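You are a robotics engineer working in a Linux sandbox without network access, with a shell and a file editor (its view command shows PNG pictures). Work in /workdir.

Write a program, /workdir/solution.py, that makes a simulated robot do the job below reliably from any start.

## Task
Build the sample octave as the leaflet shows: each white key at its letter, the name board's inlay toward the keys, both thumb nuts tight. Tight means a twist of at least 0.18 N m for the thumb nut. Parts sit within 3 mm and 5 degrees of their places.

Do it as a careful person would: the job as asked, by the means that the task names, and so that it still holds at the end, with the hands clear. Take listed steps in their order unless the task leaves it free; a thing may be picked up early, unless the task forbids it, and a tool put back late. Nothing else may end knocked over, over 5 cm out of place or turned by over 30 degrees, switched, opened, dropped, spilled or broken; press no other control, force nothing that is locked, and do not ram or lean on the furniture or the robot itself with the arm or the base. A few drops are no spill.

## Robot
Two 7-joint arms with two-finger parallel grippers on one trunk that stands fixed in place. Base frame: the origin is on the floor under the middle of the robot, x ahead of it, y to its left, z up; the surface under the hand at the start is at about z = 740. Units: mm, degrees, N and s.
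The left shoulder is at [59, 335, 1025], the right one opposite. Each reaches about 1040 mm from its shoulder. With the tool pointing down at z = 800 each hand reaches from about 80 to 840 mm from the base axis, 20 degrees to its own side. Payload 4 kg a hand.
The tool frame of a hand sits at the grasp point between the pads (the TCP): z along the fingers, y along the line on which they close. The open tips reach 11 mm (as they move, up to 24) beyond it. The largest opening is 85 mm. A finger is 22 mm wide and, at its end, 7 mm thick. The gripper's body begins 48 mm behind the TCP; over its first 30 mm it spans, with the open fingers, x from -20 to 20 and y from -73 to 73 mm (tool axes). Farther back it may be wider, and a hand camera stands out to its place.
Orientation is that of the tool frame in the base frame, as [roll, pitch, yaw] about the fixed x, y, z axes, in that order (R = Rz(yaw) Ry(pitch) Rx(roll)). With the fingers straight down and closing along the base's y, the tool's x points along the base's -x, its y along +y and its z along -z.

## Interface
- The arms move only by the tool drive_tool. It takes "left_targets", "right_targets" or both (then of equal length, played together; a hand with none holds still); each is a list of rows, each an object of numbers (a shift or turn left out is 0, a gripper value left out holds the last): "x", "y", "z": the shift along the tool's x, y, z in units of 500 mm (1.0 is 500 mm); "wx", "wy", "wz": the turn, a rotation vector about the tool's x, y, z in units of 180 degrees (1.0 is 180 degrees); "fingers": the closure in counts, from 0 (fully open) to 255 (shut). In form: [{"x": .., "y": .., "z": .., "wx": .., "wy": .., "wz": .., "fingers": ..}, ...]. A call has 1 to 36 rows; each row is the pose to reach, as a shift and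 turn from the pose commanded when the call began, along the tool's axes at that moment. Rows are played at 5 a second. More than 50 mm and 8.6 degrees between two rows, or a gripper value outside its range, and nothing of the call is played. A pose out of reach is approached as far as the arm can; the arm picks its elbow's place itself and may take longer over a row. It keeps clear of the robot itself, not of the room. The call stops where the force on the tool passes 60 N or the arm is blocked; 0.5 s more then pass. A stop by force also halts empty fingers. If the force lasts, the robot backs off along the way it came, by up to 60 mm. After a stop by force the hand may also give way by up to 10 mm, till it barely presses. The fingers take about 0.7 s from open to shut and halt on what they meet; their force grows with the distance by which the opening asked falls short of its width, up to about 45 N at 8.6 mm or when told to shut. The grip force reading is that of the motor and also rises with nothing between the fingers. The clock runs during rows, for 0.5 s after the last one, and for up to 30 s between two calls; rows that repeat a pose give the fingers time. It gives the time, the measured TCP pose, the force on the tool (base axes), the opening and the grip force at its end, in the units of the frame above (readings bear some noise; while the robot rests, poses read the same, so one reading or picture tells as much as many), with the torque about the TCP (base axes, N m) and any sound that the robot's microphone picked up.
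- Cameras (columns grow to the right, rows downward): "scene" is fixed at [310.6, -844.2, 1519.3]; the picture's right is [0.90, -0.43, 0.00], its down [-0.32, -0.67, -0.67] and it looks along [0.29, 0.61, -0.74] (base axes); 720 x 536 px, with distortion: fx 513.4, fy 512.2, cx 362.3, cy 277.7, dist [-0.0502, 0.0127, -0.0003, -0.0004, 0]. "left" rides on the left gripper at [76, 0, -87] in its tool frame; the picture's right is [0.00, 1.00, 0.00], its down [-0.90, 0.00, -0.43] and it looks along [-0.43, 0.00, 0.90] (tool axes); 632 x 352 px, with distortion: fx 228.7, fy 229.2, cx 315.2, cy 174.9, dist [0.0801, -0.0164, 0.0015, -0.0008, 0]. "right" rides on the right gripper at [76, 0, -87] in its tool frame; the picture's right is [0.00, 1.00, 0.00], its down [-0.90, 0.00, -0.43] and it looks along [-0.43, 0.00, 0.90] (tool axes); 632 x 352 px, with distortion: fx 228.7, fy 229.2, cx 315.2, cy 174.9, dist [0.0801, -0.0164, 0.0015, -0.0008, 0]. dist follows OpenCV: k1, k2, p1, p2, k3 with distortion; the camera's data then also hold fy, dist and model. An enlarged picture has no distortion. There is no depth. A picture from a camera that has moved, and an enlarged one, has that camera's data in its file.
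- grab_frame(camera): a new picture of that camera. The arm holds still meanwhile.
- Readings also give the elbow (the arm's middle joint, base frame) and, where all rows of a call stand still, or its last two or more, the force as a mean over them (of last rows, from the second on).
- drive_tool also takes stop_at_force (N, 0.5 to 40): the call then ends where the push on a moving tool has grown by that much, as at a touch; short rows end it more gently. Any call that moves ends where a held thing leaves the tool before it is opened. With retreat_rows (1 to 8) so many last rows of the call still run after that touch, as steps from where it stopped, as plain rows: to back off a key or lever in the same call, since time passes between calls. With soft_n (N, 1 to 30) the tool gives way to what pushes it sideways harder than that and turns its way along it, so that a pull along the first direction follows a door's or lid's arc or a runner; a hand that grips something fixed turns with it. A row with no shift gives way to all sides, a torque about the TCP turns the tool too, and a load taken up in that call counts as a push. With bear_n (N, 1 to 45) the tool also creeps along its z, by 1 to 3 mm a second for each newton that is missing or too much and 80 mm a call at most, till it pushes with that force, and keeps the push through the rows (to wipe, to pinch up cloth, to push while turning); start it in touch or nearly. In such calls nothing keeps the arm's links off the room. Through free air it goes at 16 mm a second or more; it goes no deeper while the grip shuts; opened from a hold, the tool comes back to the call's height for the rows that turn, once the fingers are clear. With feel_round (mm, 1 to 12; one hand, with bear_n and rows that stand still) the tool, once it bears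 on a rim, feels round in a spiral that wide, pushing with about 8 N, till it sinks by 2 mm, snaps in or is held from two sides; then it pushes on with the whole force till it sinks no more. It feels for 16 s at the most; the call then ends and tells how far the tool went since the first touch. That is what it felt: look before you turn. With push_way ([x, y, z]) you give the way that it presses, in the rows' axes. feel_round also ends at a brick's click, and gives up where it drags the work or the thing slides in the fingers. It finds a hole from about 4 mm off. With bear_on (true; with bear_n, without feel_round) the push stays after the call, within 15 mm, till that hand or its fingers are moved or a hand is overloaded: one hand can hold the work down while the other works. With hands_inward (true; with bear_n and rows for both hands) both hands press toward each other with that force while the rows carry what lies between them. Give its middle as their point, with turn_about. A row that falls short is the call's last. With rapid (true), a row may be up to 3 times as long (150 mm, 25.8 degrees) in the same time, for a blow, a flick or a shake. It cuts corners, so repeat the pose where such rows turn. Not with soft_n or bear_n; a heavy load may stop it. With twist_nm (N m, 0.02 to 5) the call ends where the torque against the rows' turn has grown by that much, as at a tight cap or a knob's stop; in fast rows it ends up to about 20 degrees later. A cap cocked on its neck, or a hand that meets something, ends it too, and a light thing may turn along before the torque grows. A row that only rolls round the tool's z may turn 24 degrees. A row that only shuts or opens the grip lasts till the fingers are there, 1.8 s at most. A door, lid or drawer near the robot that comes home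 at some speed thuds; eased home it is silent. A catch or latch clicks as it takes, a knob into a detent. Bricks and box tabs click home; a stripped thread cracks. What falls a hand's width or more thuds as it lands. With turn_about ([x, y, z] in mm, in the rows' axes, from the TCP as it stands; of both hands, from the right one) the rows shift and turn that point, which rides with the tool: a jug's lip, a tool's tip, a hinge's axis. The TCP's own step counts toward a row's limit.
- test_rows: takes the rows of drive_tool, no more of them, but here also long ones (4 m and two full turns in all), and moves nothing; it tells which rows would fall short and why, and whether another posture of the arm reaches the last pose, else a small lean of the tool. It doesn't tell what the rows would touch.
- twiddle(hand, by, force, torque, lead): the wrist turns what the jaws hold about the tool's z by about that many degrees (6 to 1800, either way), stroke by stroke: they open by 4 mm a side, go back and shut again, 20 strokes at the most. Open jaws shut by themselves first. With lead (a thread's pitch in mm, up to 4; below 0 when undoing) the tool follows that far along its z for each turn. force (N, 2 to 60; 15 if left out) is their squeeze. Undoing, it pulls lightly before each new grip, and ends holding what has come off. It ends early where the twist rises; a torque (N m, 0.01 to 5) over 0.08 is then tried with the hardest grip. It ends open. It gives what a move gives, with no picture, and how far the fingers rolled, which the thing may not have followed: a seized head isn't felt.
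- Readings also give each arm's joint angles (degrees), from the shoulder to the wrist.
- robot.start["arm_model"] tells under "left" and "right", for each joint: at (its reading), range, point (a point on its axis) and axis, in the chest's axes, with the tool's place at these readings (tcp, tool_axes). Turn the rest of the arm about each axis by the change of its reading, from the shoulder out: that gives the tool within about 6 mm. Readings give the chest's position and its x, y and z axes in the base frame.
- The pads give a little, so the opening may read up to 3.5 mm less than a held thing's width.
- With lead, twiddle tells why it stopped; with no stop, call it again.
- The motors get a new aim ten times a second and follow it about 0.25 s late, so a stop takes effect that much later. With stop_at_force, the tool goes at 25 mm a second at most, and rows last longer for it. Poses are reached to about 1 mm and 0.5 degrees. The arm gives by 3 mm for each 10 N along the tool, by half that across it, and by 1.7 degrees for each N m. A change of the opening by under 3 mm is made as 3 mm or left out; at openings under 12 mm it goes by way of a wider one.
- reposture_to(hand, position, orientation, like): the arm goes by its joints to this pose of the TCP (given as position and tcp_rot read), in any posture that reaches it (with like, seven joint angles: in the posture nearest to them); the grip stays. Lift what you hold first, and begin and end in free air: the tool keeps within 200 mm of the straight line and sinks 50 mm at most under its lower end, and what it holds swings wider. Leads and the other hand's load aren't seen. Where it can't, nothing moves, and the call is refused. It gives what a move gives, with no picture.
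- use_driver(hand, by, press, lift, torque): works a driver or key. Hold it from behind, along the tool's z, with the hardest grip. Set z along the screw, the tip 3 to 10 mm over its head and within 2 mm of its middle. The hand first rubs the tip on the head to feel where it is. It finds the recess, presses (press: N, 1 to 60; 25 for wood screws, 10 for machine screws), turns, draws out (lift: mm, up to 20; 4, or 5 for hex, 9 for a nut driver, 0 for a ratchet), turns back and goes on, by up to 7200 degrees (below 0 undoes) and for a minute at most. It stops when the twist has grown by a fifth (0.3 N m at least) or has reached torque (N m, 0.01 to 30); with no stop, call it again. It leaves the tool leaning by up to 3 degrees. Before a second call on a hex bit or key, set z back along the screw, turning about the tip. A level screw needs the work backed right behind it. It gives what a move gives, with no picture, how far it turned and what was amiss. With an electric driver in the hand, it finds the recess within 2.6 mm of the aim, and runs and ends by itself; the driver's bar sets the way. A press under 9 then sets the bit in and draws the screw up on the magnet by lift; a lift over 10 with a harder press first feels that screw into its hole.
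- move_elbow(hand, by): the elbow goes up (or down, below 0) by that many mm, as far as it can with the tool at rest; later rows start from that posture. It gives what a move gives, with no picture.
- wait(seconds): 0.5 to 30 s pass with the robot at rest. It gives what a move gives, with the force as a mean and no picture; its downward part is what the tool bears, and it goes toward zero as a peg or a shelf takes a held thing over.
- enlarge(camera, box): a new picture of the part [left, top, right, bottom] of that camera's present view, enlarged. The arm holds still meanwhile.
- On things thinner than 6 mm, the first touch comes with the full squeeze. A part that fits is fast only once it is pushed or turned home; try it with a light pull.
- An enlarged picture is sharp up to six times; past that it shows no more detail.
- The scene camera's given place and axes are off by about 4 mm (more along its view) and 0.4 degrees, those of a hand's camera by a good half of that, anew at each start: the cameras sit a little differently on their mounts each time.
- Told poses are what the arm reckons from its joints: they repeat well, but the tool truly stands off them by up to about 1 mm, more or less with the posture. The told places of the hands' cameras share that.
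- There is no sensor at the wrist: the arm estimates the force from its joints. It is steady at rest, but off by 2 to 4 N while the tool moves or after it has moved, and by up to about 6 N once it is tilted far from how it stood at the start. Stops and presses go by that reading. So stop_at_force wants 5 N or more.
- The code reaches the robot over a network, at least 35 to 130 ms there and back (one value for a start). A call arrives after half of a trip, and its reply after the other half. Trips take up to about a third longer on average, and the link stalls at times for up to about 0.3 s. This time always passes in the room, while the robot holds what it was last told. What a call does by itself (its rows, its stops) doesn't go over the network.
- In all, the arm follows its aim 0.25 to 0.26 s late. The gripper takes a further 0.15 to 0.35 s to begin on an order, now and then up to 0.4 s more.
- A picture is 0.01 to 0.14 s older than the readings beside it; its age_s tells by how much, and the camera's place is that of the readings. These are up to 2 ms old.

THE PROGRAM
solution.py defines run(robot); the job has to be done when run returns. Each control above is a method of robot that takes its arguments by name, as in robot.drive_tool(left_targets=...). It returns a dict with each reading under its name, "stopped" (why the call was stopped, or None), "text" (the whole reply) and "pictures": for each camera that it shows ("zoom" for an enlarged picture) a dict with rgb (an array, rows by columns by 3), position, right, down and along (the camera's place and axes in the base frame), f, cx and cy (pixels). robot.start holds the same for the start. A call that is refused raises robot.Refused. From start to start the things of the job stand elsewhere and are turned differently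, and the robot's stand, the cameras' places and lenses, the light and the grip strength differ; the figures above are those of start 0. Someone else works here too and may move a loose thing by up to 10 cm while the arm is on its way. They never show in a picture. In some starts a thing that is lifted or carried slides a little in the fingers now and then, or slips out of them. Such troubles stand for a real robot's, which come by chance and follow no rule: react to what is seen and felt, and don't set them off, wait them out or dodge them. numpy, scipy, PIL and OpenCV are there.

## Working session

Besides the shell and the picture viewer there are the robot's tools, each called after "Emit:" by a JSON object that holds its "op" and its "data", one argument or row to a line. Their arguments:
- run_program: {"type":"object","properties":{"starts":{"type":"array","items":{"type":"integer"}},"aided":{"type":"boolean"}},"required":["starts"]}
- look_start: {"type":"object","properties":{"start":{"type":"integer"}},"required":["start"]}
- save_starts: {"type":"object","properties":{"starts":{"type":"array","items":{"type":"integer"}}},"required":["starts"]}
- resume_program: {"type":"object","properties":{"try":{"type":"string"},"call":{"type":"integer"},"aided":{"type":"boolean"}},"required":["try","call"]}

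Start 0 reads:
clock: 0.0
left_position: [501.6, 207.2, 1058.8]
left_tcp_rot: [179.9, 0.0, 179.8]
left_ft_force: [0.0, 0.0, 0.0]
left_ft_torque: [0.0, 0.0, 0.0]
left_width: 85.2
left_grasp_force: 0.2
left_joint angles: [-6.3, 24.2, -34.2, 77.7, 13.6, 82.1, 152.8]
left_elbow: [227.0, 355.0, 1410.0]
right_position: [486.2, -243.0, 1010.4]
right_tcp_rot: [180.0, 0.0, -180.0]
right_ft_force: [0.0, 0.0, 0.0]
right_ft_torque: [0.0, 0.0, 0.0]
right_width: 85.2
right_grasp_force: 0.1
right_joint angles: [-29.2, 33.9, -67.3, 88.5, 31.6, 78.8, 139.1]
right_elbow: [256.0, -449.9, 1377.0]
chest position: [0.2, 0.1, 1025.0]
chest axes: [[1.0, 0.0004, 0.0], [-0.0004, 1.0, 0.0], [0.0, 0.0, 1.0]]
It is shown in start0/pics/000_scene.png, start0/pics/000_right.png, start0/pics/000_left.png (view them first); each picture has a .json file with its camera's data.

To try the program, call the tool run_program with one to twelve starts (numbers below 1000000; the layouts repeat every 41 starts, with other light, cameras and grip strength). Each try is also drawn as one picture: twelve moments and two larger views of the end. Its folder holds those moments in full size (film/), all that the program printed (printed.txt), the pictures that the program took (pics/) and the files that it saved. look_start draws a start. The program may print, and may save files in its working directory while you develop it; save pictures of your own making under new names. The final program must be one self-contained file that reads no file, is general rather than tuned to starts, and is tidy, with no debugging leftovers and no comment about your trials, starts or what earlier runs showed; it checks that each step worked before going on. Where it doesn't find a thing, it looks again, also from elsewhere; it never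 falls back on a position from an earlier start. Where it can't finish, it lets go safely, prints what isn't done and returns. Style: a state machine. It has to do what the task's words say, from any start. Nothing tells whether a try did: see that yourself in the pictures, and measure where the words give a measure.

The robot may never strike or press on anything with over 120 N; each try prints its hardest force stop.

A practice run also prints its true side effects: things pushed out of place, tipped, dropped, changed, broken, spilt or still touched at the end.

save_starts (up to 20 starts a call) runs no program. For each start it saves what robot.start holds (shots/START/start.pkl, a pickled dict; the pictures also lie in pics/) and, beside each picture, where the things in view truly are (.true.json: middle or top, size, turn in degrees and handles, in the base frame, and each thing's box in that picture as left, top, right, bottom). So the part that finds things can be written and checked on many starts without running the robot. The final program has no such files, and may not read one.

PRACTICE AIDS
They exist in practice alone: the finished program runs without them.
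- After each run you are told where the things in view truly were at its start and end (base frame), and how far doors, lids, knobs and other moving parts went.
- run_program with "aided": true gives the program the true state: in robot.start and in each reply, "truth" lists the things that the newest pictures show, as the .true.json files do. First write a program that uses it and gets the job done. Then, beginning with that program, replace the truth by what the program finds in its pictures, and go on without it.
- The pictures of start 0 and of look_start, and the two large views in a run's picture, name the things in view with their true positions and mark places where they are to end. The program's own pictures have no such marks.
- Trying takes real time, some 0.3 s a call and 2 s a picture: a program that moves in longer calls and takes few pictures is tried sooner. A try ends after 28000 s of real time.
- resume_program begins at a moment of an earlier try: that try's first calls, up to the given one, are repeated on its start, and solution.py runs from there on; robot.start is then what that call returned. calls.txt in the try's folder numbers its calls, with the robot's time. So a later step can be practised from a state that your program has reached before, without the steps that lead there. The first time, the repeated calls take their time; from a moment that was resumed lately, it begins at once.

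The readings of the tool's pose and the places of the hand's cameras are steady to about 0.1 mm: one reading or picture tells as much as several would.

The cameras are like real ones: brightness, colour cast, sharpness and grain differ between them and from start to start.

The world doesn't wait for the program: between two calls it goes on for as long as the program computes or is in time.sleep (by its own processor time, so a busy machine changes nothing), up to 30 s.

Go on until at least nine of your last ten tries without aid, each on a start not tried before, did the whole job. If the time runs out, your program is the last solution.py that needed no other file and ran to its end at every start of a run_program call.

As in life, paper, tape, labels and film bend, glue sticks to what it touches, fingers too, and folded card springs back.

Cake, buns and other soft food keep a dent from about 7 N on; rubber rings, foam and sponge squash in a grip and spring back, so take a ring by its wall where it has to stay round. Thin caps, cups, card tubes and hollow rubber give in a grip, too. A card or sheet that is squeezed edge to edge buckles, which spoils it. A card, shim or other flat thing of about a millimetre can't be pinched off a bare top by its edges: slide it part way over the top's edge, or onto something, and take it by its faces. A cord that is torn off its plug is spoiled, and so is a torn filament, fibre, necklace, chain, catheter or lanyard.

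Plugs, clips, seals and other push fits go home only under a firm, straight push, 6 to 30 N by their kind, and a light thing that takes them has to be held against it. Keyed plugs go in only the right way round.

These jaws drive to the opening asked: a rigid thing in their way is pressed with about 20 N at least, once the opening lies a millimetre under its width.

```bash
cd /workdir; ls -laR . | head -50; cat start0/pics/*.json; nproc; free -g; python3 -V
```

```text
.:
total 16
drwxr-xr-x  4 agent agent 4096 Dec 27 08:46 .
drwxr-xr-x 22 root  root  4096 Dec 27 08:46 ..
drwxr-xr-x  2 agent agent 4096 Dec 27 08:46 pics
drwxr-xr-x  3 agent agent 4096 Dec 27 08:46 start0

./pics:
total 8
drwxr-xr-x 2 agent agent 4096 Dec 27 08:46 .
drwxr-xr-x 4 agent agent 4096 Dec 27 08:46 ..

./start0:
total 12
drwxr-xr-x 3 agent agent 4096 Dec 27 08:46 .
drwxr-xr-x 4 agent agent 4096 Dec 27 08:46 ..
drwxr-xr-x 2 agent agent 4096 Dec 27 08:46 pics

./start0/pics:
total 1212
drwxr-xr-x 2 agent agent   4096 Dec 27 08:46 .
drwxr-xr-x 3 agent agent   4096 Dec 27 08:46 ..
-rw-r--r-- 1 agent agent    272 Jan  1  1970 000_left.json
-rw-r--r-- 1 agent agent 352092 Jan  1  1970 000_left.png
-rw-r--r-- 1 agent agent    274 Jan  1  1970 000_right.json
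-rw-r--r-- 1 agent agent 349613 Jan  1  1970 000_right.png
-rw-r--r-- 1 agent agent    277 Jan  1  1970 000_scene.json
-rw-r--r-- 1 agent agent 513544 Jan  1  1970 000_scene.png
{"position": [426.8, 207.8, 1145.6], "right": [0.0041, 1.0, 0.0022], "down": [0.9022, -0.0046, 0.4314], "along": [0.4314, 0.0002, -0.9022], "f": 228.7, "cx": 315.2, "cy": 174.9, "fy": 229.2, "dist": [0.0801, -0.0164, 0.0015, -0.0008, 0], "model": "radial", "age_s": 0.033}{"position": [410.1, -243.6, 1098.0], "right": [0.0012, 1.0, 0.0003], "down": [0.9021, -0.0012, 0.4313], "along": [0.4313, -0.0002, -0.9021], "f": 228.7, "cx": 315.2, "cy": 174.9, "fy": 229.2, "dist": [0.0801, -0.0164, 0.0015, -0.0008, 0], "model": "radial", "age_s": 0.029}{"position": [310.6, -844.2, 1519.3], "right": [0.9035, -0.4285, 0.0], "down": [-0.3168, -0.6679, -0.6734], "along": [0.2886, 0.6085, -0.7393], "f": 513.4, "cx": 362.3, "cy": 277.7, "fy": 512.2, "dist": [-0.0502, 0.0127, -0.0003, -0.0004, 0], "model": "radial", "age_s": 0.025}2
               total        used        free      shared  buff/cache   available
Mem:               3           0           3           0           0           3
Swap:              0           0           0
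Python 3.13.15
```

View /workdir/start0/pics/000_scene.png

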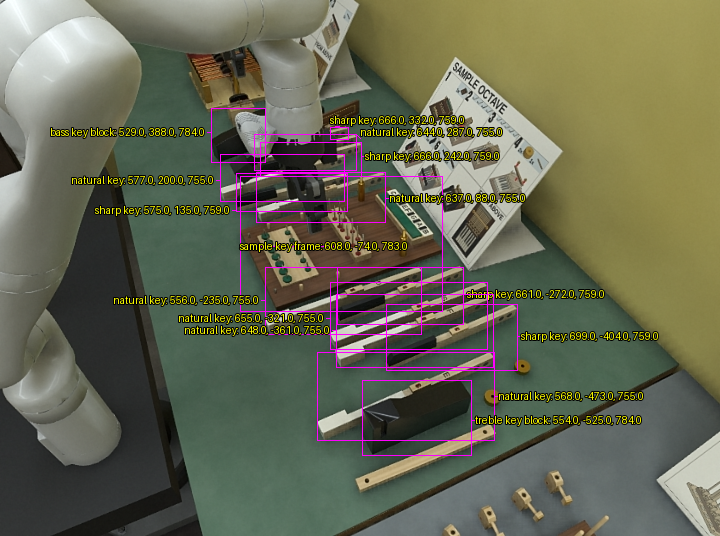

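View /workdir/start0/pics/000_right.png

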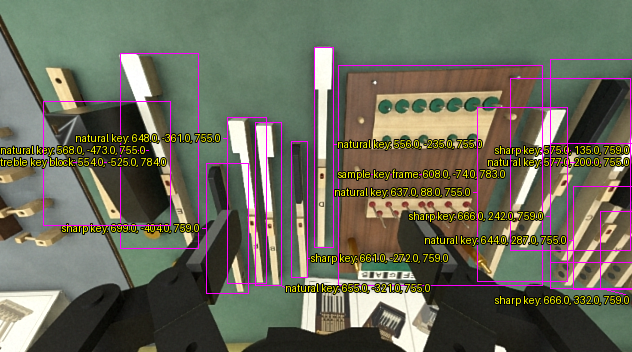

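View /workdir/start0/pics/000_left.png

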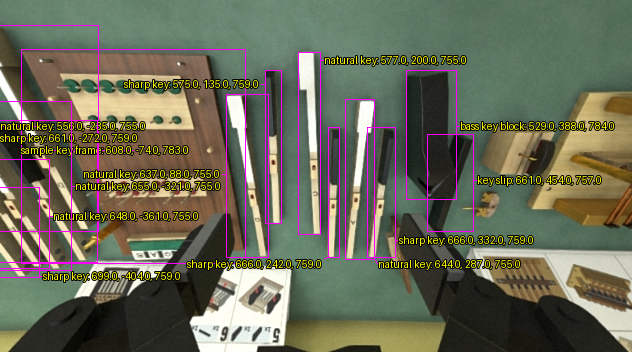

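Emit:
{"op": "save_starts", "data": {
  "starts": [0,1,2,3,4,5,6,7,8,9,10,11,12,13,14,15,16,17,18,19]
}}

```text
shots/0: start.pkl, pics/000_scene.true.json, pics/000_right.true.json, pics/000_left.true.json
shots/1: start.pkl, pics/000_scene.true.json, pics/000_right.true.json, pics/000_left.true.json
shots/2: start.pkl, pics/000_scene.true.json, pics/000_right.true.json, pics/000_left.true.json
shots/3: start.pkl, pics/000_scene.true.json, pics/000_right.true.json, pics/000_left.true.json
shots/4: start.pkl, pics/000_scene.true.json, pics/000_right.true.json, pics/000_left.true.json
shots/5: start.pkl, pics/000_scene.true.json, pics/000_right.true.json, pics/000_left.true.json
shots/6: start.pkl, pics/000_scene.true.json, pics/000_right.true.json, pics/000_left.true.json
shots/7: start.pkl, pics/000_scene.true.json, pics/000_right.true.json, pics/000_left.true.json
shots/8: start.pkl, pics/000_scene.true.json, pics/000_right.true.json, pics/000_left.true.json
shots/9: start.pkl, pics/000_scene.true.json, pics/000_right.true.json, pics/000_left.true.json
shots/10: start.pkl, pics/000_scene.true.json, pics/000_right.true.json, pics/000_left.true.json
shots/11: start.pkl, pics/000_scene.true.json, pics/000_right.true.json, pics/000_left.true.json
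shots/12: start.pkl, pics/000_scene.true.json, pics/000_right.true.json, pics/000_left.true.json
shots/13: start.pkl, pics/000_scene.true.json, pics/000_right.true.json, pics/000_left.true.json
shots/14: start.pkl, pics/000_scene.true.json, pics/000_right.true.json, pics/000_left.true.json
shots/15: start.pkl, pics/000_scene.true.json, pics/000_right.true.json, pics/000_left.true.json
shots/16: start.pkl, pics/000_scene.true.json, pics/000_right.true.json, pics/000_left.true.json
shots/17: start.pkl, pics/000_scene.true.json, pics/000_right.true.json, pics/000_left.true.json
shots/18: start.pkl, pics/000_scene.true.json, pics/000_right.true.json, pics/000_left.true.json
shots/19: start.pkl, pics/000_scene.true.json, pics/000_right.true.json, pics/000_left.true.json
```

Emit:
{"op": "look_start", "data": {
  "start": 1
}}

```text
clock: 0.0
left_position: [442.8, 123.9, 1058.7]
left_tcp_rot: [-180.0, 0.0, 180.0]
left_ft_force: [0.0, 0.0, 0.0]
left_ft_torque: [0.0, 0.0, 0.0]
left_width: 85.3
left_grasp_force: 0.0
left_joint angles: [7.1, 20.2, -30.4, 82.5, 10.2, 80.1, 142.3]
left_elbow: [201.9, 319.3, 1421.2]
right_position: [534.2, -328.2, 997.9]
right_tcp_rot: [-180.0, 0.0, -179.9]
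right_ft_force: [0.0, 0.0, 0.0]
right_ft_torque: [0.0, 0.0, 0.0]
right_width: 85.3
right_grasp_force: 0.1
right_joint angles: [-35.6, 39.4, -65.4, 82.3, 35.7, 80.9, 149.8]
right_elbow: [267.9, -490.0, 1354.2]
chest position: [0.1, -0.1, 1024.7]
chest axes: [[1.0, 0.0004, 0.0], [-0.0004, 1.0, 0.0], [0.0, 0.0, 1.0]]
pictures: runs/002_start1/pics/000_scene.png, runs/002_start1/pics/000_right.png, runs/002_start1/pics/000_left.png
```

```bash
cd /workdir; ls -R shots/0 runs; cat shots/0/pics/000_scene.true.json; echo; python3 -c "
import pickle
d=pickle.load(open('shots/0/start.pkl','rb'))
for k,v in d.items():
    if k=='pictures':
        for c,p in v.items(): print(c,{a:(b if a!='rgb' else b.shape) for a,b in p.items()})
    else: print(k,v)
"; pip list 2>/dev/null
```

```text
runs:
002_start1

runs/002_start1:
pics

runs/002_start1/pics:
000_left.json
000_left.png
000_right.json
000_right.png
000_scene.json
000_scene.png

shots/0:
pics
start.pkl

shots/0/pics:
000_left.json
000_left.png
000_left.true.json
000_right.json
000_right.png
000_right.true.json
000_scene.json
000_scene.png
000_scene.true.json
{"time_s": 0.0, "things": [{"name": "sample key frame", "centre": [608.0, -74.0, 783.0], "size": [250.0, 378.0, 87.0], "yaw": -89.0, "tilt": 0, "foot_top_z": [740.0, 827.0], "box": [240, 176, 442, 311]}, {"name": "natural key", "centre": [577.0, 200.0, 755.0], "size": [23.0, 330.0, 30.0], "yaw": -88.0, "tilt": 0, "foot_top_z": [740.0, 771.0], "box": [220, 154, 344, 201]}, {"name": "sharp key", "centre": [575.0, 135.0, 759.0], "size": [12.0, 278.0, 38.0], "yaw": -92.0, "tilt": 0, "foot_top_z": [740.0, 779.0], "box": [236, 173, 347, 211]}, {"name": "natural key", "centre": [556.0, -235.0, 755.0], "size": [23.0, 330.0, 30.0], "yaw": -90.0, "tilt": 0, "foot_top_z": [740.0, 771.0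], "box": [265, 267, 421, 334]}, {"name": "sharp key", "centre": [661.0, -272.0, 759.0], "size": [12.0, 278.0, 38.0], "yaw": -89.0, "tilt": 0, "foot_top_z": [740.0, 779.0], "box": [337, 267, 463, 324]}, {"name": "natural key", "centre": [568.0, -473.0, 755.0], "size": [23.0, 330.0, 30.0], "yaw": -89.0, "tilt": 0, "foot_top_z": [740.0, 771.0], "box": [317, 352, 494, 440]}, {"name": "natural key", "centre": [648.0, -361.0, 755.0], "size": [23.0, 330.0, 30.0], "yaw": -91.0, "tilt": 0, "foot_top_z": [740.0, 771.0], "box": [336, 294, 493, 367]}, {"name": "sharp key", "centre": [666.0, 242.0, 759.0], "size": [12.0, 278.0, 38.0], "yaw": -90.0, "tilt": 0, "foot_top_z": [740.0, 779.0], "box": [260, 142, 361, 176]}, {"name": "natural key", "centre": [637.0, 88.0, 755.0], "size": [23.0, 330.0, 30.0], "yaw": -88.0, "tilt": 0, "foot_top_z": [740.0, 771.0], "box": [256, 172, 385, 222]}, {"name": "sharp key", "centre": [699.0, -404.0, 759.0], "size": [12.0, 278.0, 38.0], "yaw": -89.0, "tilt": 0, "foot_top_z": [740.0, 779.0], "box": [386, 304, 517, 370]}, {"name": "natural key", "centre": [644.0, 287.0, 755.0], "size": [23.0, 330.0, 30.0], "yaw": -91.0, "tilt": 0, "foot_top_z": [740.0, 771.0], "box": [254, 134, 356, 170]}, {"name": "sharp key", "centre": [666.0, 332.0, 759.0], "size": [12.0, 278.0, 38.0], "yaw": -90.0, "tilt": 0, "foot_top_z": [740.0, 779.0], "box": [330, 127, 348, 139]}, {"name": "natural key", "centre": [655.0, -321.0, 755.0], "size": [23.0, 330.0, 30.0], "yaw": -90.0, "tilt": 0, "foot_top_z": [740.0, 771.0], "box": [330, 282, 487, 349]}, {"name": "bass key block", "centre": [529.0, 388.0, 784.0], "size": [37.0, 178.0, 88.0], "yaw": -80.0, "tilt": 0, "foot_top_z": [740.0, 828.0], "box": [211, 108, 265, 162]}, {"name": "treble key block", "centre": [554.0, -525.0, 784.0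], "size": [37.0, 178.0, 88.0], "yaw": 90.0, "tilt": 0, "foot_top_z": [740.0, 828.0], "box": [362, 380, 471, 455]}, {"name": "key slip", "centre": [661.0, 454.0, 757.0], "size": [243.0, 13.0, 34.0], "yaw": -2.0, "tilt": 0, "foot_top_z": [740.0, 774.0]}]}
stopped None
text clock: 0.0
left_position: [501.6, 207.2, 1058.8]
left_tcp_rot: [179.9, 0.0, 179.8]
left_ft_force: [0.0, 0.0, 0.0]
left_ft_torque: [0.0, 0.0, 0.0]
left_width: 85.2
left_grasp_force: 0.2
left_joint angles: [-6.3, 24.2, -34.2, 77.7, 13.6, 82.1, 152.8]
left_elbow: [227.0, 355.0, 1410.0]
right_position: [486.2, -243.0, 1010.4]
right_tcp_rot: [180.0, 0.0, -180.0]
right_ft_force: [0.0, 0.0, 0.0]
right_ft_torque: [0.0, 0.0, 0.0]
right_width: 85.2
right_grasp_force: 0.1
right_joint angles: [-29.2, 33.9, -67.3, 88.5, 31.6, 78.8, 139.1]
right_elbow: [256.0, -449.9, 1377.0]
chest position: [0.2, 0.1, 1025.0]
chest axes: [[1.0, 0.0004, 0.0], [-0.0004, 1.0, 0.0], [0.0, 0.0, 1.0]]
clock 0.0
left_position [501.6, 207.2, 1058.8]
left_tcp_rot [179.9, 0.0, 179.8]
left_ft_force [0.0, 0.0, 0.0]
left_ft_torque [0.0, 0.0, 0.0]
left_width 85.2
left_grasp_force 0.2
left_joint angles [-6.3, 24.2, -34.2, 77.7, 13.6, 82.1, 152.8]
left_elbow [227.0, 355.0, 1410.0]
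right_position [486.2, -243.0, 1010.4]
right_tcp_rot [180.0, 0.0, -180.0]
right_ft_force [0.0, 0.0, 0.0]
right_ft_torque [0.0, 0.0, 0.0]
right_width 85.2
right_grasp_force 0.1
right_joint angles [-29.2, 33.9, -67.3, 88.5, 31.6, 78.8, 139.1]
right_elbow [256.0, -449.9, 1377.0]
chest position [0.2, 0.1, 1025.0]
chest axes [[1.0, 0.0004, 0.0], [-0.0004, 1.0, 0.0], [0.0, 0.0, 1.0]]
scene {'position': array([ 310.6, -844.2, 1519.3]), 'right': array([ 0.9035, -0.4285,  0.    ]), 'down': array([-0.3168, -0.6679, -0.6734]), 'along': array([ 0.2886,  0.6085, -0.7393]), 'f': 513.4, 'cx': 362.3, 'cy': 277.7, 'fy': 512.2, 'dist': array([-0.0502,  0.0127, -0.0003, -0.0004,  0.    ]), 'model': 'radial', 'age_s': 0.025, 'rgb': (536, 720, 3)}
right {'position': array([ 410.1, -243.6, 1098. ]), 'right': array([1.2e-03, 1.0e+00, 3.0e-04]), 'down': array([ 0.9021, -0.0012,  0.4313]), 'along': array([ 4.313e-01, -2.000e-04, -9.021e-01]), 'f': 228.7, 'cx': 315.2, 'cy': 174.9, 'fy': 229.2, 'dist': array([ 0.0801, -0.0164,  0.0015, -0.0008,  0.    ]), 'model': 'radial', 'age_s': 0.029, 'rgb': (352, 632, 3)}
left {'position': array([ 426.8,  207.8, 1145.6]), 'right': array([0.0041, 1.    , 0.0022]), 'down': array([ 0.9022, -0.0046,  0.4314]), 'along': array([ 4.314e-01,  2.000e-04, -9.022e-01]), 'f': 228.7, 'cx': 315.2, 'cy': 174.9, 'fy': 229.2, 'dist': array([ 0.0801, -0.0164,  0.0015, -0.0008,  0.    ]), 'model': 'radial', 'age_s': 0.033, 'rgb': (352, 632, 3)}
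arm_model {'left': {'at': [-6.31, 24.22, -34.17, 77.69, 13.59, 82.15, 152.85], 'range': [[-175.0, 175.0], [-126.0, 126.0], [-175.0, 175.0], [2.0, 145.0], [-175.0, 175.0], [-117.0, 117.0], [-175.0, 175.0]], 'point': [[60.0, 330.0, -128.4], [59.4, 335.3, 0.0], [144.5, 351.2, 191.9], [227.6, 355.1, 385.2], [408.3, 254.7, 358.1], [501.5, 206.4, 343.6], [501.5, 206.6, 176.1]], 'axis': [[0.0, 0.0, -1.0], [-0.11, 0.9939, 0.0], [0.4077, 0.0451, 0.912], [0.4181, 0.8787, -0.2303], [0.88, -0.4547, -0.1372], [0.4593, 0.8883, 0.0024], [0.0006, 0.0024, -1.0]], 'slides': [False, False, False, False, False, False, False], 'tcp': [501.6, 206.9, 34.1], 'tool_axes': [[-1.0, 0.0034, -0.0006], [0.0034, 1.0, 0.0024], [0.0006, 0.0024, -1.0]]}, 'right': {'at': [-29.16, 33.87, -67.3, 88.48, 31.62, 78.84, 139.1], 'range': [[-175.0, 175.0], [-126.0, 126.0], [-175.0, 175.0], [2.0, 145.0], [-175.0, 175.0], [-117.0, 117.0], [-175.0, 175.0]], 'point': [[60.0, -330.0, -128.4], [57.4, -334.7, 0.0], [156.7, -397.4, 174.7], [256.0, -450.0, 352.6], [407.6, -311.6, 315.7], [486.1, -243.5, 295.2], [486.1, -243.4, 127.8]], 'axis': [[0.0, 0.0, 1.0], [0.4872, 0.8733, 0.0], [-0.4867, 0.2716, -0.8303], [-0.4808, 0.7102, 0.5142], [-0.742, -0.642, 0.193], [-0.6544, 0.7562, -0.0003], [-0.0006, -0.0001, 1.0]], 'slides': [False, False, False, False, False, False, False], 'tcp': [486.1, -243.3, -14.3], 'tool_axes': [[-1.0, 0.0004, -0.0006], [0.0004, 1.0, 0.0001], [0.0006, 0.0001, -1.0]]}}
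```

View /workdir/runs/002_start1/pics/000_scene.png

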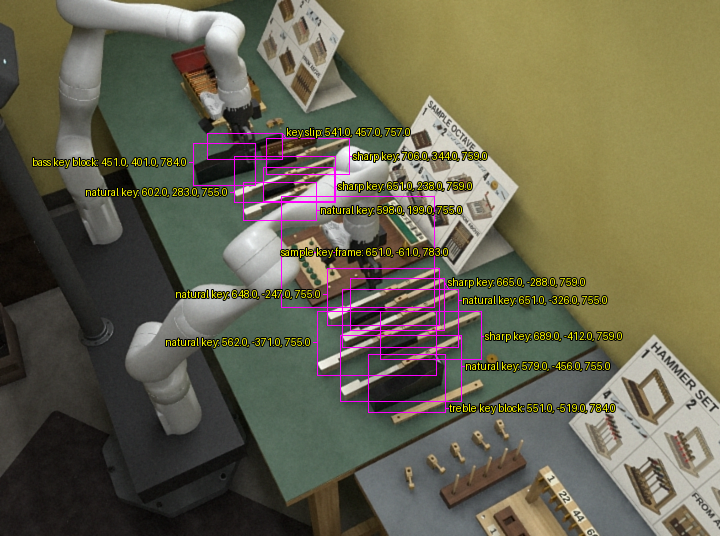

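```bash
mkdir -p /workdir/dev; cd /workdir; cat > dev/lib0.py <<'EOF'
import numpy as np, cv2, pickle
from scipy.spatial.transform import Rotation as Rot
def rpy(a): return Rot.from_euler('xyz',a,degrees=True).as_matrix()
DOWN=np.diag([-1.,1,-1])
def Rz(a): return Rot.from_euler('z',a,degrees=True).as_matrix()
def Ry(a): return Rot.from_euler('y',a,degrees=True).as_matrix()
def Rx(a): return Rot.from_euler('x',a,degrees=True).as_matrix()
class Bot:
    def __init__(s,robot):
        s.r=robot; s.last=robot.start
        s.p={h:np.array(robot.start[h+'_position'],float) for h in('left','right')}
        s.R={h:rpy(robot.start[h+'_tcp_rot']) for h in('left','right')}
        s.n=0
    def sync(s,h):
        s.p[h]=np.array(s.last[h+'_position'],float); s.R[h]=rpy(s.last[h+'_tcp_rot'])
    def go(s,h,p=None,R=None,f=None,step=45,hold=0,**kw):
        p0,R0=s.p[h],s.R[h]
        p=p0 if p is None else np.array(p,float); R=R0 if R is None else R
        d=R0.T@(p-p0); w=Rot.from_matrix(R0.T@R).as_rotvec(degrees=True)
        n=int(max(1,np.ceil(np.linalg.norm(d)/step),np.ceil(np.linalg.norm(w)/8)))
        rows=[]
        for i in list(range(1,n+1))+[n]*hold:
            t=i/n
            r=dict(zip('xyz',map(float,d*t/500))); r.update(zip(('wx','wy','wz'),map(float,w*t/180)))
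            if f is not None: r['fingers']=f
            rows.append(r)
        s.last=s.r.drive_tool(**{h+'_targets':rows},**kw)
        s.p[h],s.R[h]=p,R
        if s.last['stopped']: print('STOP',s.last['stopped']); s.sync(h)
        return s.last
    def save(s,name,pic):
        cv2.imwrite(name+'.png',pic['rgb'][:,:,::-1]); pickle.dump(pic,open(name+'.pkl','wb'))
    def shot(s,cam,name):
        o=s.r.grab_frame(camera=cam); s.save(name,o['pictures'][cam]); return o
    def zoom(s,cam,box,name):
        o=s.r.enlarge(camera=cam,box=box); s.save(name,o['pictures']['zoom']); return o
EOF
cat > dev/e1.py <<'EOF'
def run(robot):
    b=Bot(robot)
    o=b.go('left',[450,400,1100])
    print(o['text']); print(o.keys(), o['pictures'].keys())
    o=b.go('right',[620,-74,1000],Ry(-35)@DOWN)
    print(o['text'])
    o=b.shot('right','leaf'); print(o['text'])
    o=b.zoom('right',[166,0,466,170],'leafz1'); print(o['text']); print({k:(v if k!='rgb' else v.shape) for k,v in o['pictures']['zoom'].items()})
    o=b.zoom('right',[166,130,466,300],'leafz2')
    o=b.zoom('scene',[380,50,580,280],'leafs')
    print({k:(v if k!='rgb' else v.shape) for k,v in o['pictures']['zoom'].items()})
    print(o.get('truth'))
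EOF
cat dev/lib0.py dev/e1.py > solution.py
```

```text
(no output)
```

Emit:
{"op": "run_program", "data": {
  "starts": [0],
  "aided": true
}}

```text
start 0: the program ran to its end; ended at 4 s after 6 calls; force stops 0; side effects: none; picture: runs/003_start0/film.png
truly, at the start (base frame, mm): sample key frame middle [608.0, -74.0, 783.0], turned -89.0 degrees; natural key middle [577.0, 200.0, 755.0], turned -88.0 degrees; sharp key middle [575.0, 135.0, 759.0], turned -92.0 degrees; natural key middle [556.0, -235.0, 755.0], turned -90.0 degrees; sharp key middle [661.0, -272.0, 759.0], turned -89.0 degrees; natural key middle [568.0, -473.0, 755.0], turned -89.0 degrees; natural key middle [648.0, -361.0, 755.0], turned -91.0 degrees; sharp key middle [666.0, 242.0, 759.0], turned -90.0 degrees; natural key middle [637.0, 88.0, 755.0], turned -88.0 degrees; sharp key middle [699.0, -404.0, 759.0], turned -89.0 degrees; natural key middle [644.0, 287.0, 755.0], turned -91.0 degrees; sharp key middle [666.0, 332.0, 759.0], turned -90.0 degrees; natural key middle [655.0, -321.0, 755.0], turned -90.0 degrees; bass key block middle [529.0, 388.0, 784.0], turned -80.0 degrees; treble key block middle [554.0, -525.0, 784.0], turned 90.0 degrees; key slip middle [661.0, 454.0, 757.0], turned -2.0 degrees
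truly, at the end (base frame, mm): sample key frame middle [608.0, -74.0, 783.0], turned -89.0 degrees; natural key middle [577.0, 200.0, 755.0], turned -88.0 degrees; sharp key middle [575.0, 135.0, 759.0], turned -92.0 degrees; natural key middle [556.0, -235.0, 755.0], turned -90.0 degrees; sharp key middle [661.0, -272.0, 759.0], turned -89.0 degrees; natural key middle [568.0, -473.0, 755.0], turned -89.0 degrees; natural key middle [648.0, -361.0, 755.0], turned -91.0 degrees; sharp key middle [666.0, 242.0, 759.0], turned -90.0 degrees; natural key middle [637.0, 88.0, 755.0], turned -88.0 degrees; sharp key middle [699.0, -404.0, 759.0], turned -89.0 degrees; natural key middle [644.0, 287.0, 755.0], turned -91.0 degrees; sharp key middle [666.0, 332.0, 759.0], turned -90.0 degrees; natural key middle [655.0, -321.0, 755.0], turned -90.0 degrees; bass key block middle [529.0, 388.0, 784.0], turned -80.0 degrees; treble key block middle [554.0, -525.0, 784.0], turned 90.0 degrees; key slip middle [661.0, 454.0, 757.0], turned -2.0 degrees
, 1519.3]), 'right': array([ 0.9035, -0.4285,  0.    ]), 'down': array([-0.3168, -0.6679, -0.6734]), 'along': array([ 0.2886,  0.6085, -0.7393]), 'f': 1181.8, 'cx': 84.4, 'cy': 534.5, 'age_s': 0.041, 'rgb': (540, 720, 3)}
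[{'name': 'sample key frame', 'centre': [608.0, -74.0, 783.0], 'size': [250.0, 378.0, 87.0], 'yaw': -89.0, 'tilt': 0, 'foot_top_z': [740.0, 827.0]}, {'name': 'natural key', 'centre': [577.0, 200.0, 755.0], 'size': [23.0, 330.0, 30.0], 'yaw': -88.0, 'tilt': 0, 'foot_top_z': [740.0, 771.0]}, {'name': 'sharp key', 'centre': [575.0, 135.0, 759.0], 'size': [12.0, 278.0, 38.0], 'yaw': -92.0, 'tilt': 0, 'foot_top_z': [740.0, 779.0]}, {'name': 'natural key', 'centre': [556.0, -235.0, 755.0], 'size': [23.0, 330.0, 30.0], 'yaw': -90.0, 'tilt': 0, 'foot_top_z': [740.0, 771.0]}, {'name': 'sharp key', 'centre': [661.0, -272.0, 759.0], 'size': [12.0, 278.0, 38.0], 'yaw': -89.0, 'tilt': 0, 'foot_top_z': [740.0, 779.0]}, {'name': 'natural key', 'centre': [568.0, -473.0, 755.0], 'size': [23.0, 330.0, 30.0], 'yaw': -89.0, 'tilt': 0, 'foot_top_z': [740.0, 771.0]}, {'name': 'natural key', 'centre': [648.0, -361.0, 755.0], 'size': [23.0, 330.0, 30.0], 'yaw': -91.0, 'tilt': 0, 'foot_top_z': [740.0, 771.0]}, {'name': 'sharp key', 'centre': [666.0, 242.0, 759.0], 'size': [12.0, 278.0, 38.0], 'yaw': -90.0, 'tilt': 0, 'foot_top_z': [740.0, 779.0]}, {'name': 'natural key', 'centre': [637.0, 88.0, 755.0], 'size': [23.0, 330.0, 30.0], 'yaw': -88.0, 'tilt': 0, 'foot_top_z': [740.0, 771.0]}, {'name': 'sharp key', 'centre': [699.0, -404.0, 759.0], 'size': [12.0, 278.0, 38.0], 'yaw': -89.0, 'tilt': 0, 'foot_top_z': [740.0, 779.0]}, {'name': 'natural key', 'centre': [644.0, 287.0, 755.0], 'size': [23.0, 330.0, 30.0], 'yaw': -91.0, 'tilt': 0, 'foot_top_z': [740.0, 771.0]}, {'name': 'sharp key', 'centre': [666.0, 332.0, 759.0], 'size': [12.0, 278.0, 38.0], 'yaw': -90.0, 'tilt': 0, 'foot_top_z': [740.0, 779.0]}, {'name': 'natural key', 'centre': [655.0, -321.0, 755.0], 'size': [23.0, 330.0, 30.0], 'yaw': -90.0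, 'tilt': 0, 'foot_top_z': [740.0, 771.0]}, {'name': 'bass key block', 'centre': [529.0, 388.0, 784.0], 'size': [37.0, 178.0, 88.0], 'yaw': -80.0, 'tilt': 0, 'foot_top_z': [740.0, 828.0]}, {'name': 'treble key block', 'centre': [554.0, -525.0, 784.0], 'size': [37.0, 178.0, 88.0], 'yaw': 90.0, 'tilt': 0, 'foot_top_z': [740.0, 828.0]}, {'name': 'key slip', 'centre': [661.0, 454.0, 757.0], 'size': [243.0, 13.0, 34.0], 'yaw': -2.0, 'tilt': 0, 'foot_top_z': [740.0, 774.0]}]
```

```bash
cd /workdir; ls -R runs/003_start0; cat runs/003_start0/printed.txt | cut -c1-400 | head -90; cat runs/003_start0/calls.txt
```

```text
runs/003_start0:
calls.txt
film
film.png
leaf.pkl
leaf.png
leafs.pkl
leafs.png
leafz1.pkl
leafz1.png
leafz2.pkl
leafz2.png
pics
printed.txt
solution.py

runs/003_start0/film:
00_0s.png
01_0s.png
02_0s.png
03_0s.png
04_0s.png
05_0s.png
06_4s.png
07_4s.png
08_4s.png
09_4s.png
10_4s.png
11_4s.png

runs/003_start0/pics:
000_left.json
000_left.png
000_right.json
000_right.png
000_scene.json
000_scene.png
003_right.json
003_right.png
004_zoom.json
004_zoom.png
005_zoom.json
005_zoom.png
006_zoom.json
006_zoom.png
clock: 1.8
left_position: [449.4, 399.7, 1100.5]
left_tcp_rot: [180.0, 0.1, 179.8]
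left_ft_force: [-0.2, 0.0, -1.8]
left_ft_torque: [-0.06, -0.14, -0.26]
left_width: 85.2
left_grasp_force: 0.0
left_joint angles: [-49.5, 18.3, -54.7, 82.5, 14.9, 86.6, 175.5]
left_elbow: [136.0, 432.1, 1425.9]
right_position: [486.1, -243.3, 1010.4]
right_tcp_rot: [180.0, 0.0, -180.0]
right_ft_force: [-0.1, 0.0, -0.2]
right_ft_torque: [-0.05, -0.03, 0.04]
right_width: 85.2
right_grasp_force: 0.1
right_joint angles: [-29.2, 33.9, -67.3, 88.5, 31.6, 78.8, 139.1]
right_elbow: [256.0, -449.9, 1377.0]
left joints allow a turn about the tool's z of: [40.0, -360.0]
chest position: [0.2, -0.0, 1025.0]
chest axes: [[1.0, 0.0, 0.0], [0.0, 1.0, 0.0001], [0.0, -0.0001, 1.0]]
dict_keys(['stopped', 'text', 'clock', 'left_position', 'left_tcp_rot', 'left_ft_force', 'left_ft_torque', 'left_width', 'left_grasp_force', 'left_joint angles', 'left_elbow', 'right_position', 'right_tcp_rot', 'right_ft_force', 'right_ft_torque', 'right_width', 'right_grasp_force', 'right_joint angles', 'right_elbow', "left joints allow a turn about the tool's z of", 'chest position', 'chest axes
clock: 3.5
left_position: [449.7, 399.9, 1100.3]
left_tcp_rot: [179.8, 0.0, 179.8]
left_ft_force: [1.2, 0.6, -2.2]
left_ft_torque: [-0.09, 0.15, -0.18]
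left_width: 85.2
left_grasp_force: 0.0
left_joint angles: [-49.0, 18.4, -54.4, 82.4, 15.0, 86.8, 175.3]
left_elbow: [137.9, 432.0, 1426.0]
right_position: [619.6, -74.5, 999.8]
right_tcp_rot: [180.0, 34.9, 179.9]
right_ft_force: [-1.3, -0.2, -2.1]
right_ft_torque: [-0.05, -0.3, -0.02]
right_width: 85.2
right_grasp_force: 0.1
right_joint angles: [3.6, 34.3, -48.2, 91.3, 64.5, 53.0, 102.8]
right_elbow: [293.2, -323.0, 1375.0]
right joints allow a turn about the tool's z of: [360.0, -80.0]
chest position: [0.2, 0.1, 1025.0]
chest axes: [[1.0, 0.0001, 0.0], [-0.0001, 1.0, 0.0], [0.0, 0.0, 1.0]]
taken
2.14 times; it has an f, cx and cy of its own
{'position': array([ 507.5,  -74.5, 1028.4]), 'right': array([0.0022, 1.    , 0.0011]), 'down': array([ 0.4924, -0.002 ,  0.8703]), 'along': array([ 0.8703, -0.0014, -0.4924]), 'f': 490.5, 'cx': 313.9, 'cy': 361.5, 'age_s': 0.038, 'rgb': (351, 632, 3)}
{'position': array([ 310.6, -844.2, 1519.3]), 'right': array([ 0.9035, -0.4285,  0.    ]), 'down': array([-0.3168, -0.6679, -0.6734]), 'along': array([ 0.2886,  0.6085, -0.7393]), 'f': 1181.8, 'cx': 84.4, 'cy': 534.5, 'age_s': 0.041, 'rgb': (540, 720, 3)}
[{'name': 'sample key frame', 'centre': [608.0, -74.0, 783.0], 'size': [250.0, 378.0, 87.0], 'yaw': -89.0, 'tilt': 0, 'foot_top_z': [740.0, 827.0]}, {'name': 'natural key', 'centre': [577.0, 200.0, 755.0], 'size': [23.0, 330.0, 30.0], 'yaw': -88.0, 'tilt': 0, 'foot_top_z': [740.0, 771.0]}, {'name': 'sharp key', 'centre': [575.0, 135.0, 759.0], 'size': [12.0, 278.0, 38.0], 'yaw': -92.0, 'tilt': 0, 
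1 1.8 s drive_tool
2 3.5 s drive_tool
3 3.6 s grab_frame
4 3.7 s enlarge
5 3.8 s enlarge
6 3.8 s enlarge
```

View /workdir/runs/003_start0/film.png

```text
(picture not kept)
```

```bash
cd /workdir; cat > dev/e1.py <<'EOF'
def project(pic,P):
    d=np.atleast_2d(P)-pic['position']
    z=d@pic['along']
    return np.stack([pic['cx']+pic['f']*(d@pic['right'])/z, pic['cy']+pic['f']*(d@pic['down'])/z],-1)
def run(robot):
    b=Bot(robot)
    o=b.go('left',[450,400,1100])
    o=b.go('right',[680,-74,1090],Ry(-45)@DOWN)
    o=b.shot('right','leaf'); pic=o['pictures']['right']
    for i,y in enumerate([85,-20,-125,-230]):
      for j,(x,z) in enumerate([(905,930),(868,810)]):
        u,v=project(pic,[x,y,z])[0]
        box=[int(u-55),int(v-42),int(u+55),int(v+42)]
        b.zoom('right',box,f'p{j}{i}')
EOF
cat dev/lib0.py dev/e1.py > solution.py
```

```text
(no output)
```

Emit:
{"op": "run_program", "data": {
  "starts": [0]
}}

```text
start 0: the program ran to its end; ended at 6 s after 11 calls; force stops 0; side effects: none; picture: runs/004_start0/film.png
truly, at the start (base frame, mm): sample key frame middle [608.0, -74.0, 783.0], turned -89.0 degrees; natural key middle [577.0, 200.0, 755.0], turned -88.0 degrees; sharp key middle [575.0, 135.0, 759.0], turned -92.0 degrees; natural key middle [556.0, -235.0, 755.0], turned -90.0 degrees; sharp key middle [661.0, -272.0, 759.0], turned -89.0 degrees; natural key middle [568.0, -473.0, 755.0], turned -89.0 degrees; natural key middle [648.0, -361.0, 755.0], turned -91.0 degrees; sharp key middle [666.0, 242.0, 759.0], turned -90.0 degrees; natural key middle [637.0, 88.0, 755.0], turned -88.0 degrees; sharp key middle [699.0, -404.0, 759.0], turned -89.0 degrees; natural key middle [644.0, 287.0, 755.0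], turned -91.0 degrees; sharp key middle [666.0, 332.0, 759.0], turned -90.0 degrees; natural key middle [655.0, -321.0, 755.0], turned -90.0 degrees; bass key block middle [529.0, 388.0, 784.0], turned -80.0 degrees; treble key block middle [554.0, -525.0, 784.0], turned 90.0 degrees; key slip middle [661.0, 454.0, 757.0], turned -2.0 degrees
truly, at the end (base frame, mm): sample key frame middle [608.0, -74.0, 783.0], turned -89.0 degrees; natural key middle [577.0, 200.0, 755.0], turned -88.0 degrees; sharp key middle [575.0, 135.0, 759.0], turned -92.0 degrees; natural key middle [556.0, -235.0, 755.0], turned -90.0 degrees; sharp key middle [661.0, -272.0, 759.0], turned -89.0 degrees; natural key middle [568.0, -473.0, 755.0], turned -89.0 degrees; natural key middle [648.0, -361.0, 755.0], turned -91.0 degrees; sharp key middle [666.0, 242.0, 759.0], turned -90.0 degrees; natural key middle [637.0, 88.0, 755.0], turned -88.0 degrees; sharp key middle [699.0, -404.0, 759.0], turned -89.0 degrees; natural key middle [644.0, 287.0, 755.0], turned -91.0 degrees; sharp key middle [666.0, 332.0, 759.0], turned -90.0 degrees; natural key middle [655.0, -321.0, 755.0], turned -90.0 degrees; bass key block middle [529.0, 388.0, 784.0], turned -80.0 degrees; treble key block middle [554.0, -525.0, 784.0], turned 90.0 degrees; key slip middle [661.0, 454.0, 757.0], turned -2.0 degrees
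```

```bash
cd /workdir/runs/004_start0; python3 -c "
import cv2,numpy as np
ims=[[cv2.resize(cv2.imread(f'p{j}{i}.png')[::-1,::-1],(632,480)) for i in range(4)] for j in range(2)]
print(cv2.imread('p00.png').shape)
cv2.imwrite('/tmp/a.png',np.vstack([np.hstack(ims[0][:2]),np.hstack(ims[0][2:])]))
cv2.imwrite('/tmp/b.png',np.vstack([np.hstack(ims[1][:2]),np.hstack(ims[1][2:])]))
"
```

```text
(351, 632, 3)
```

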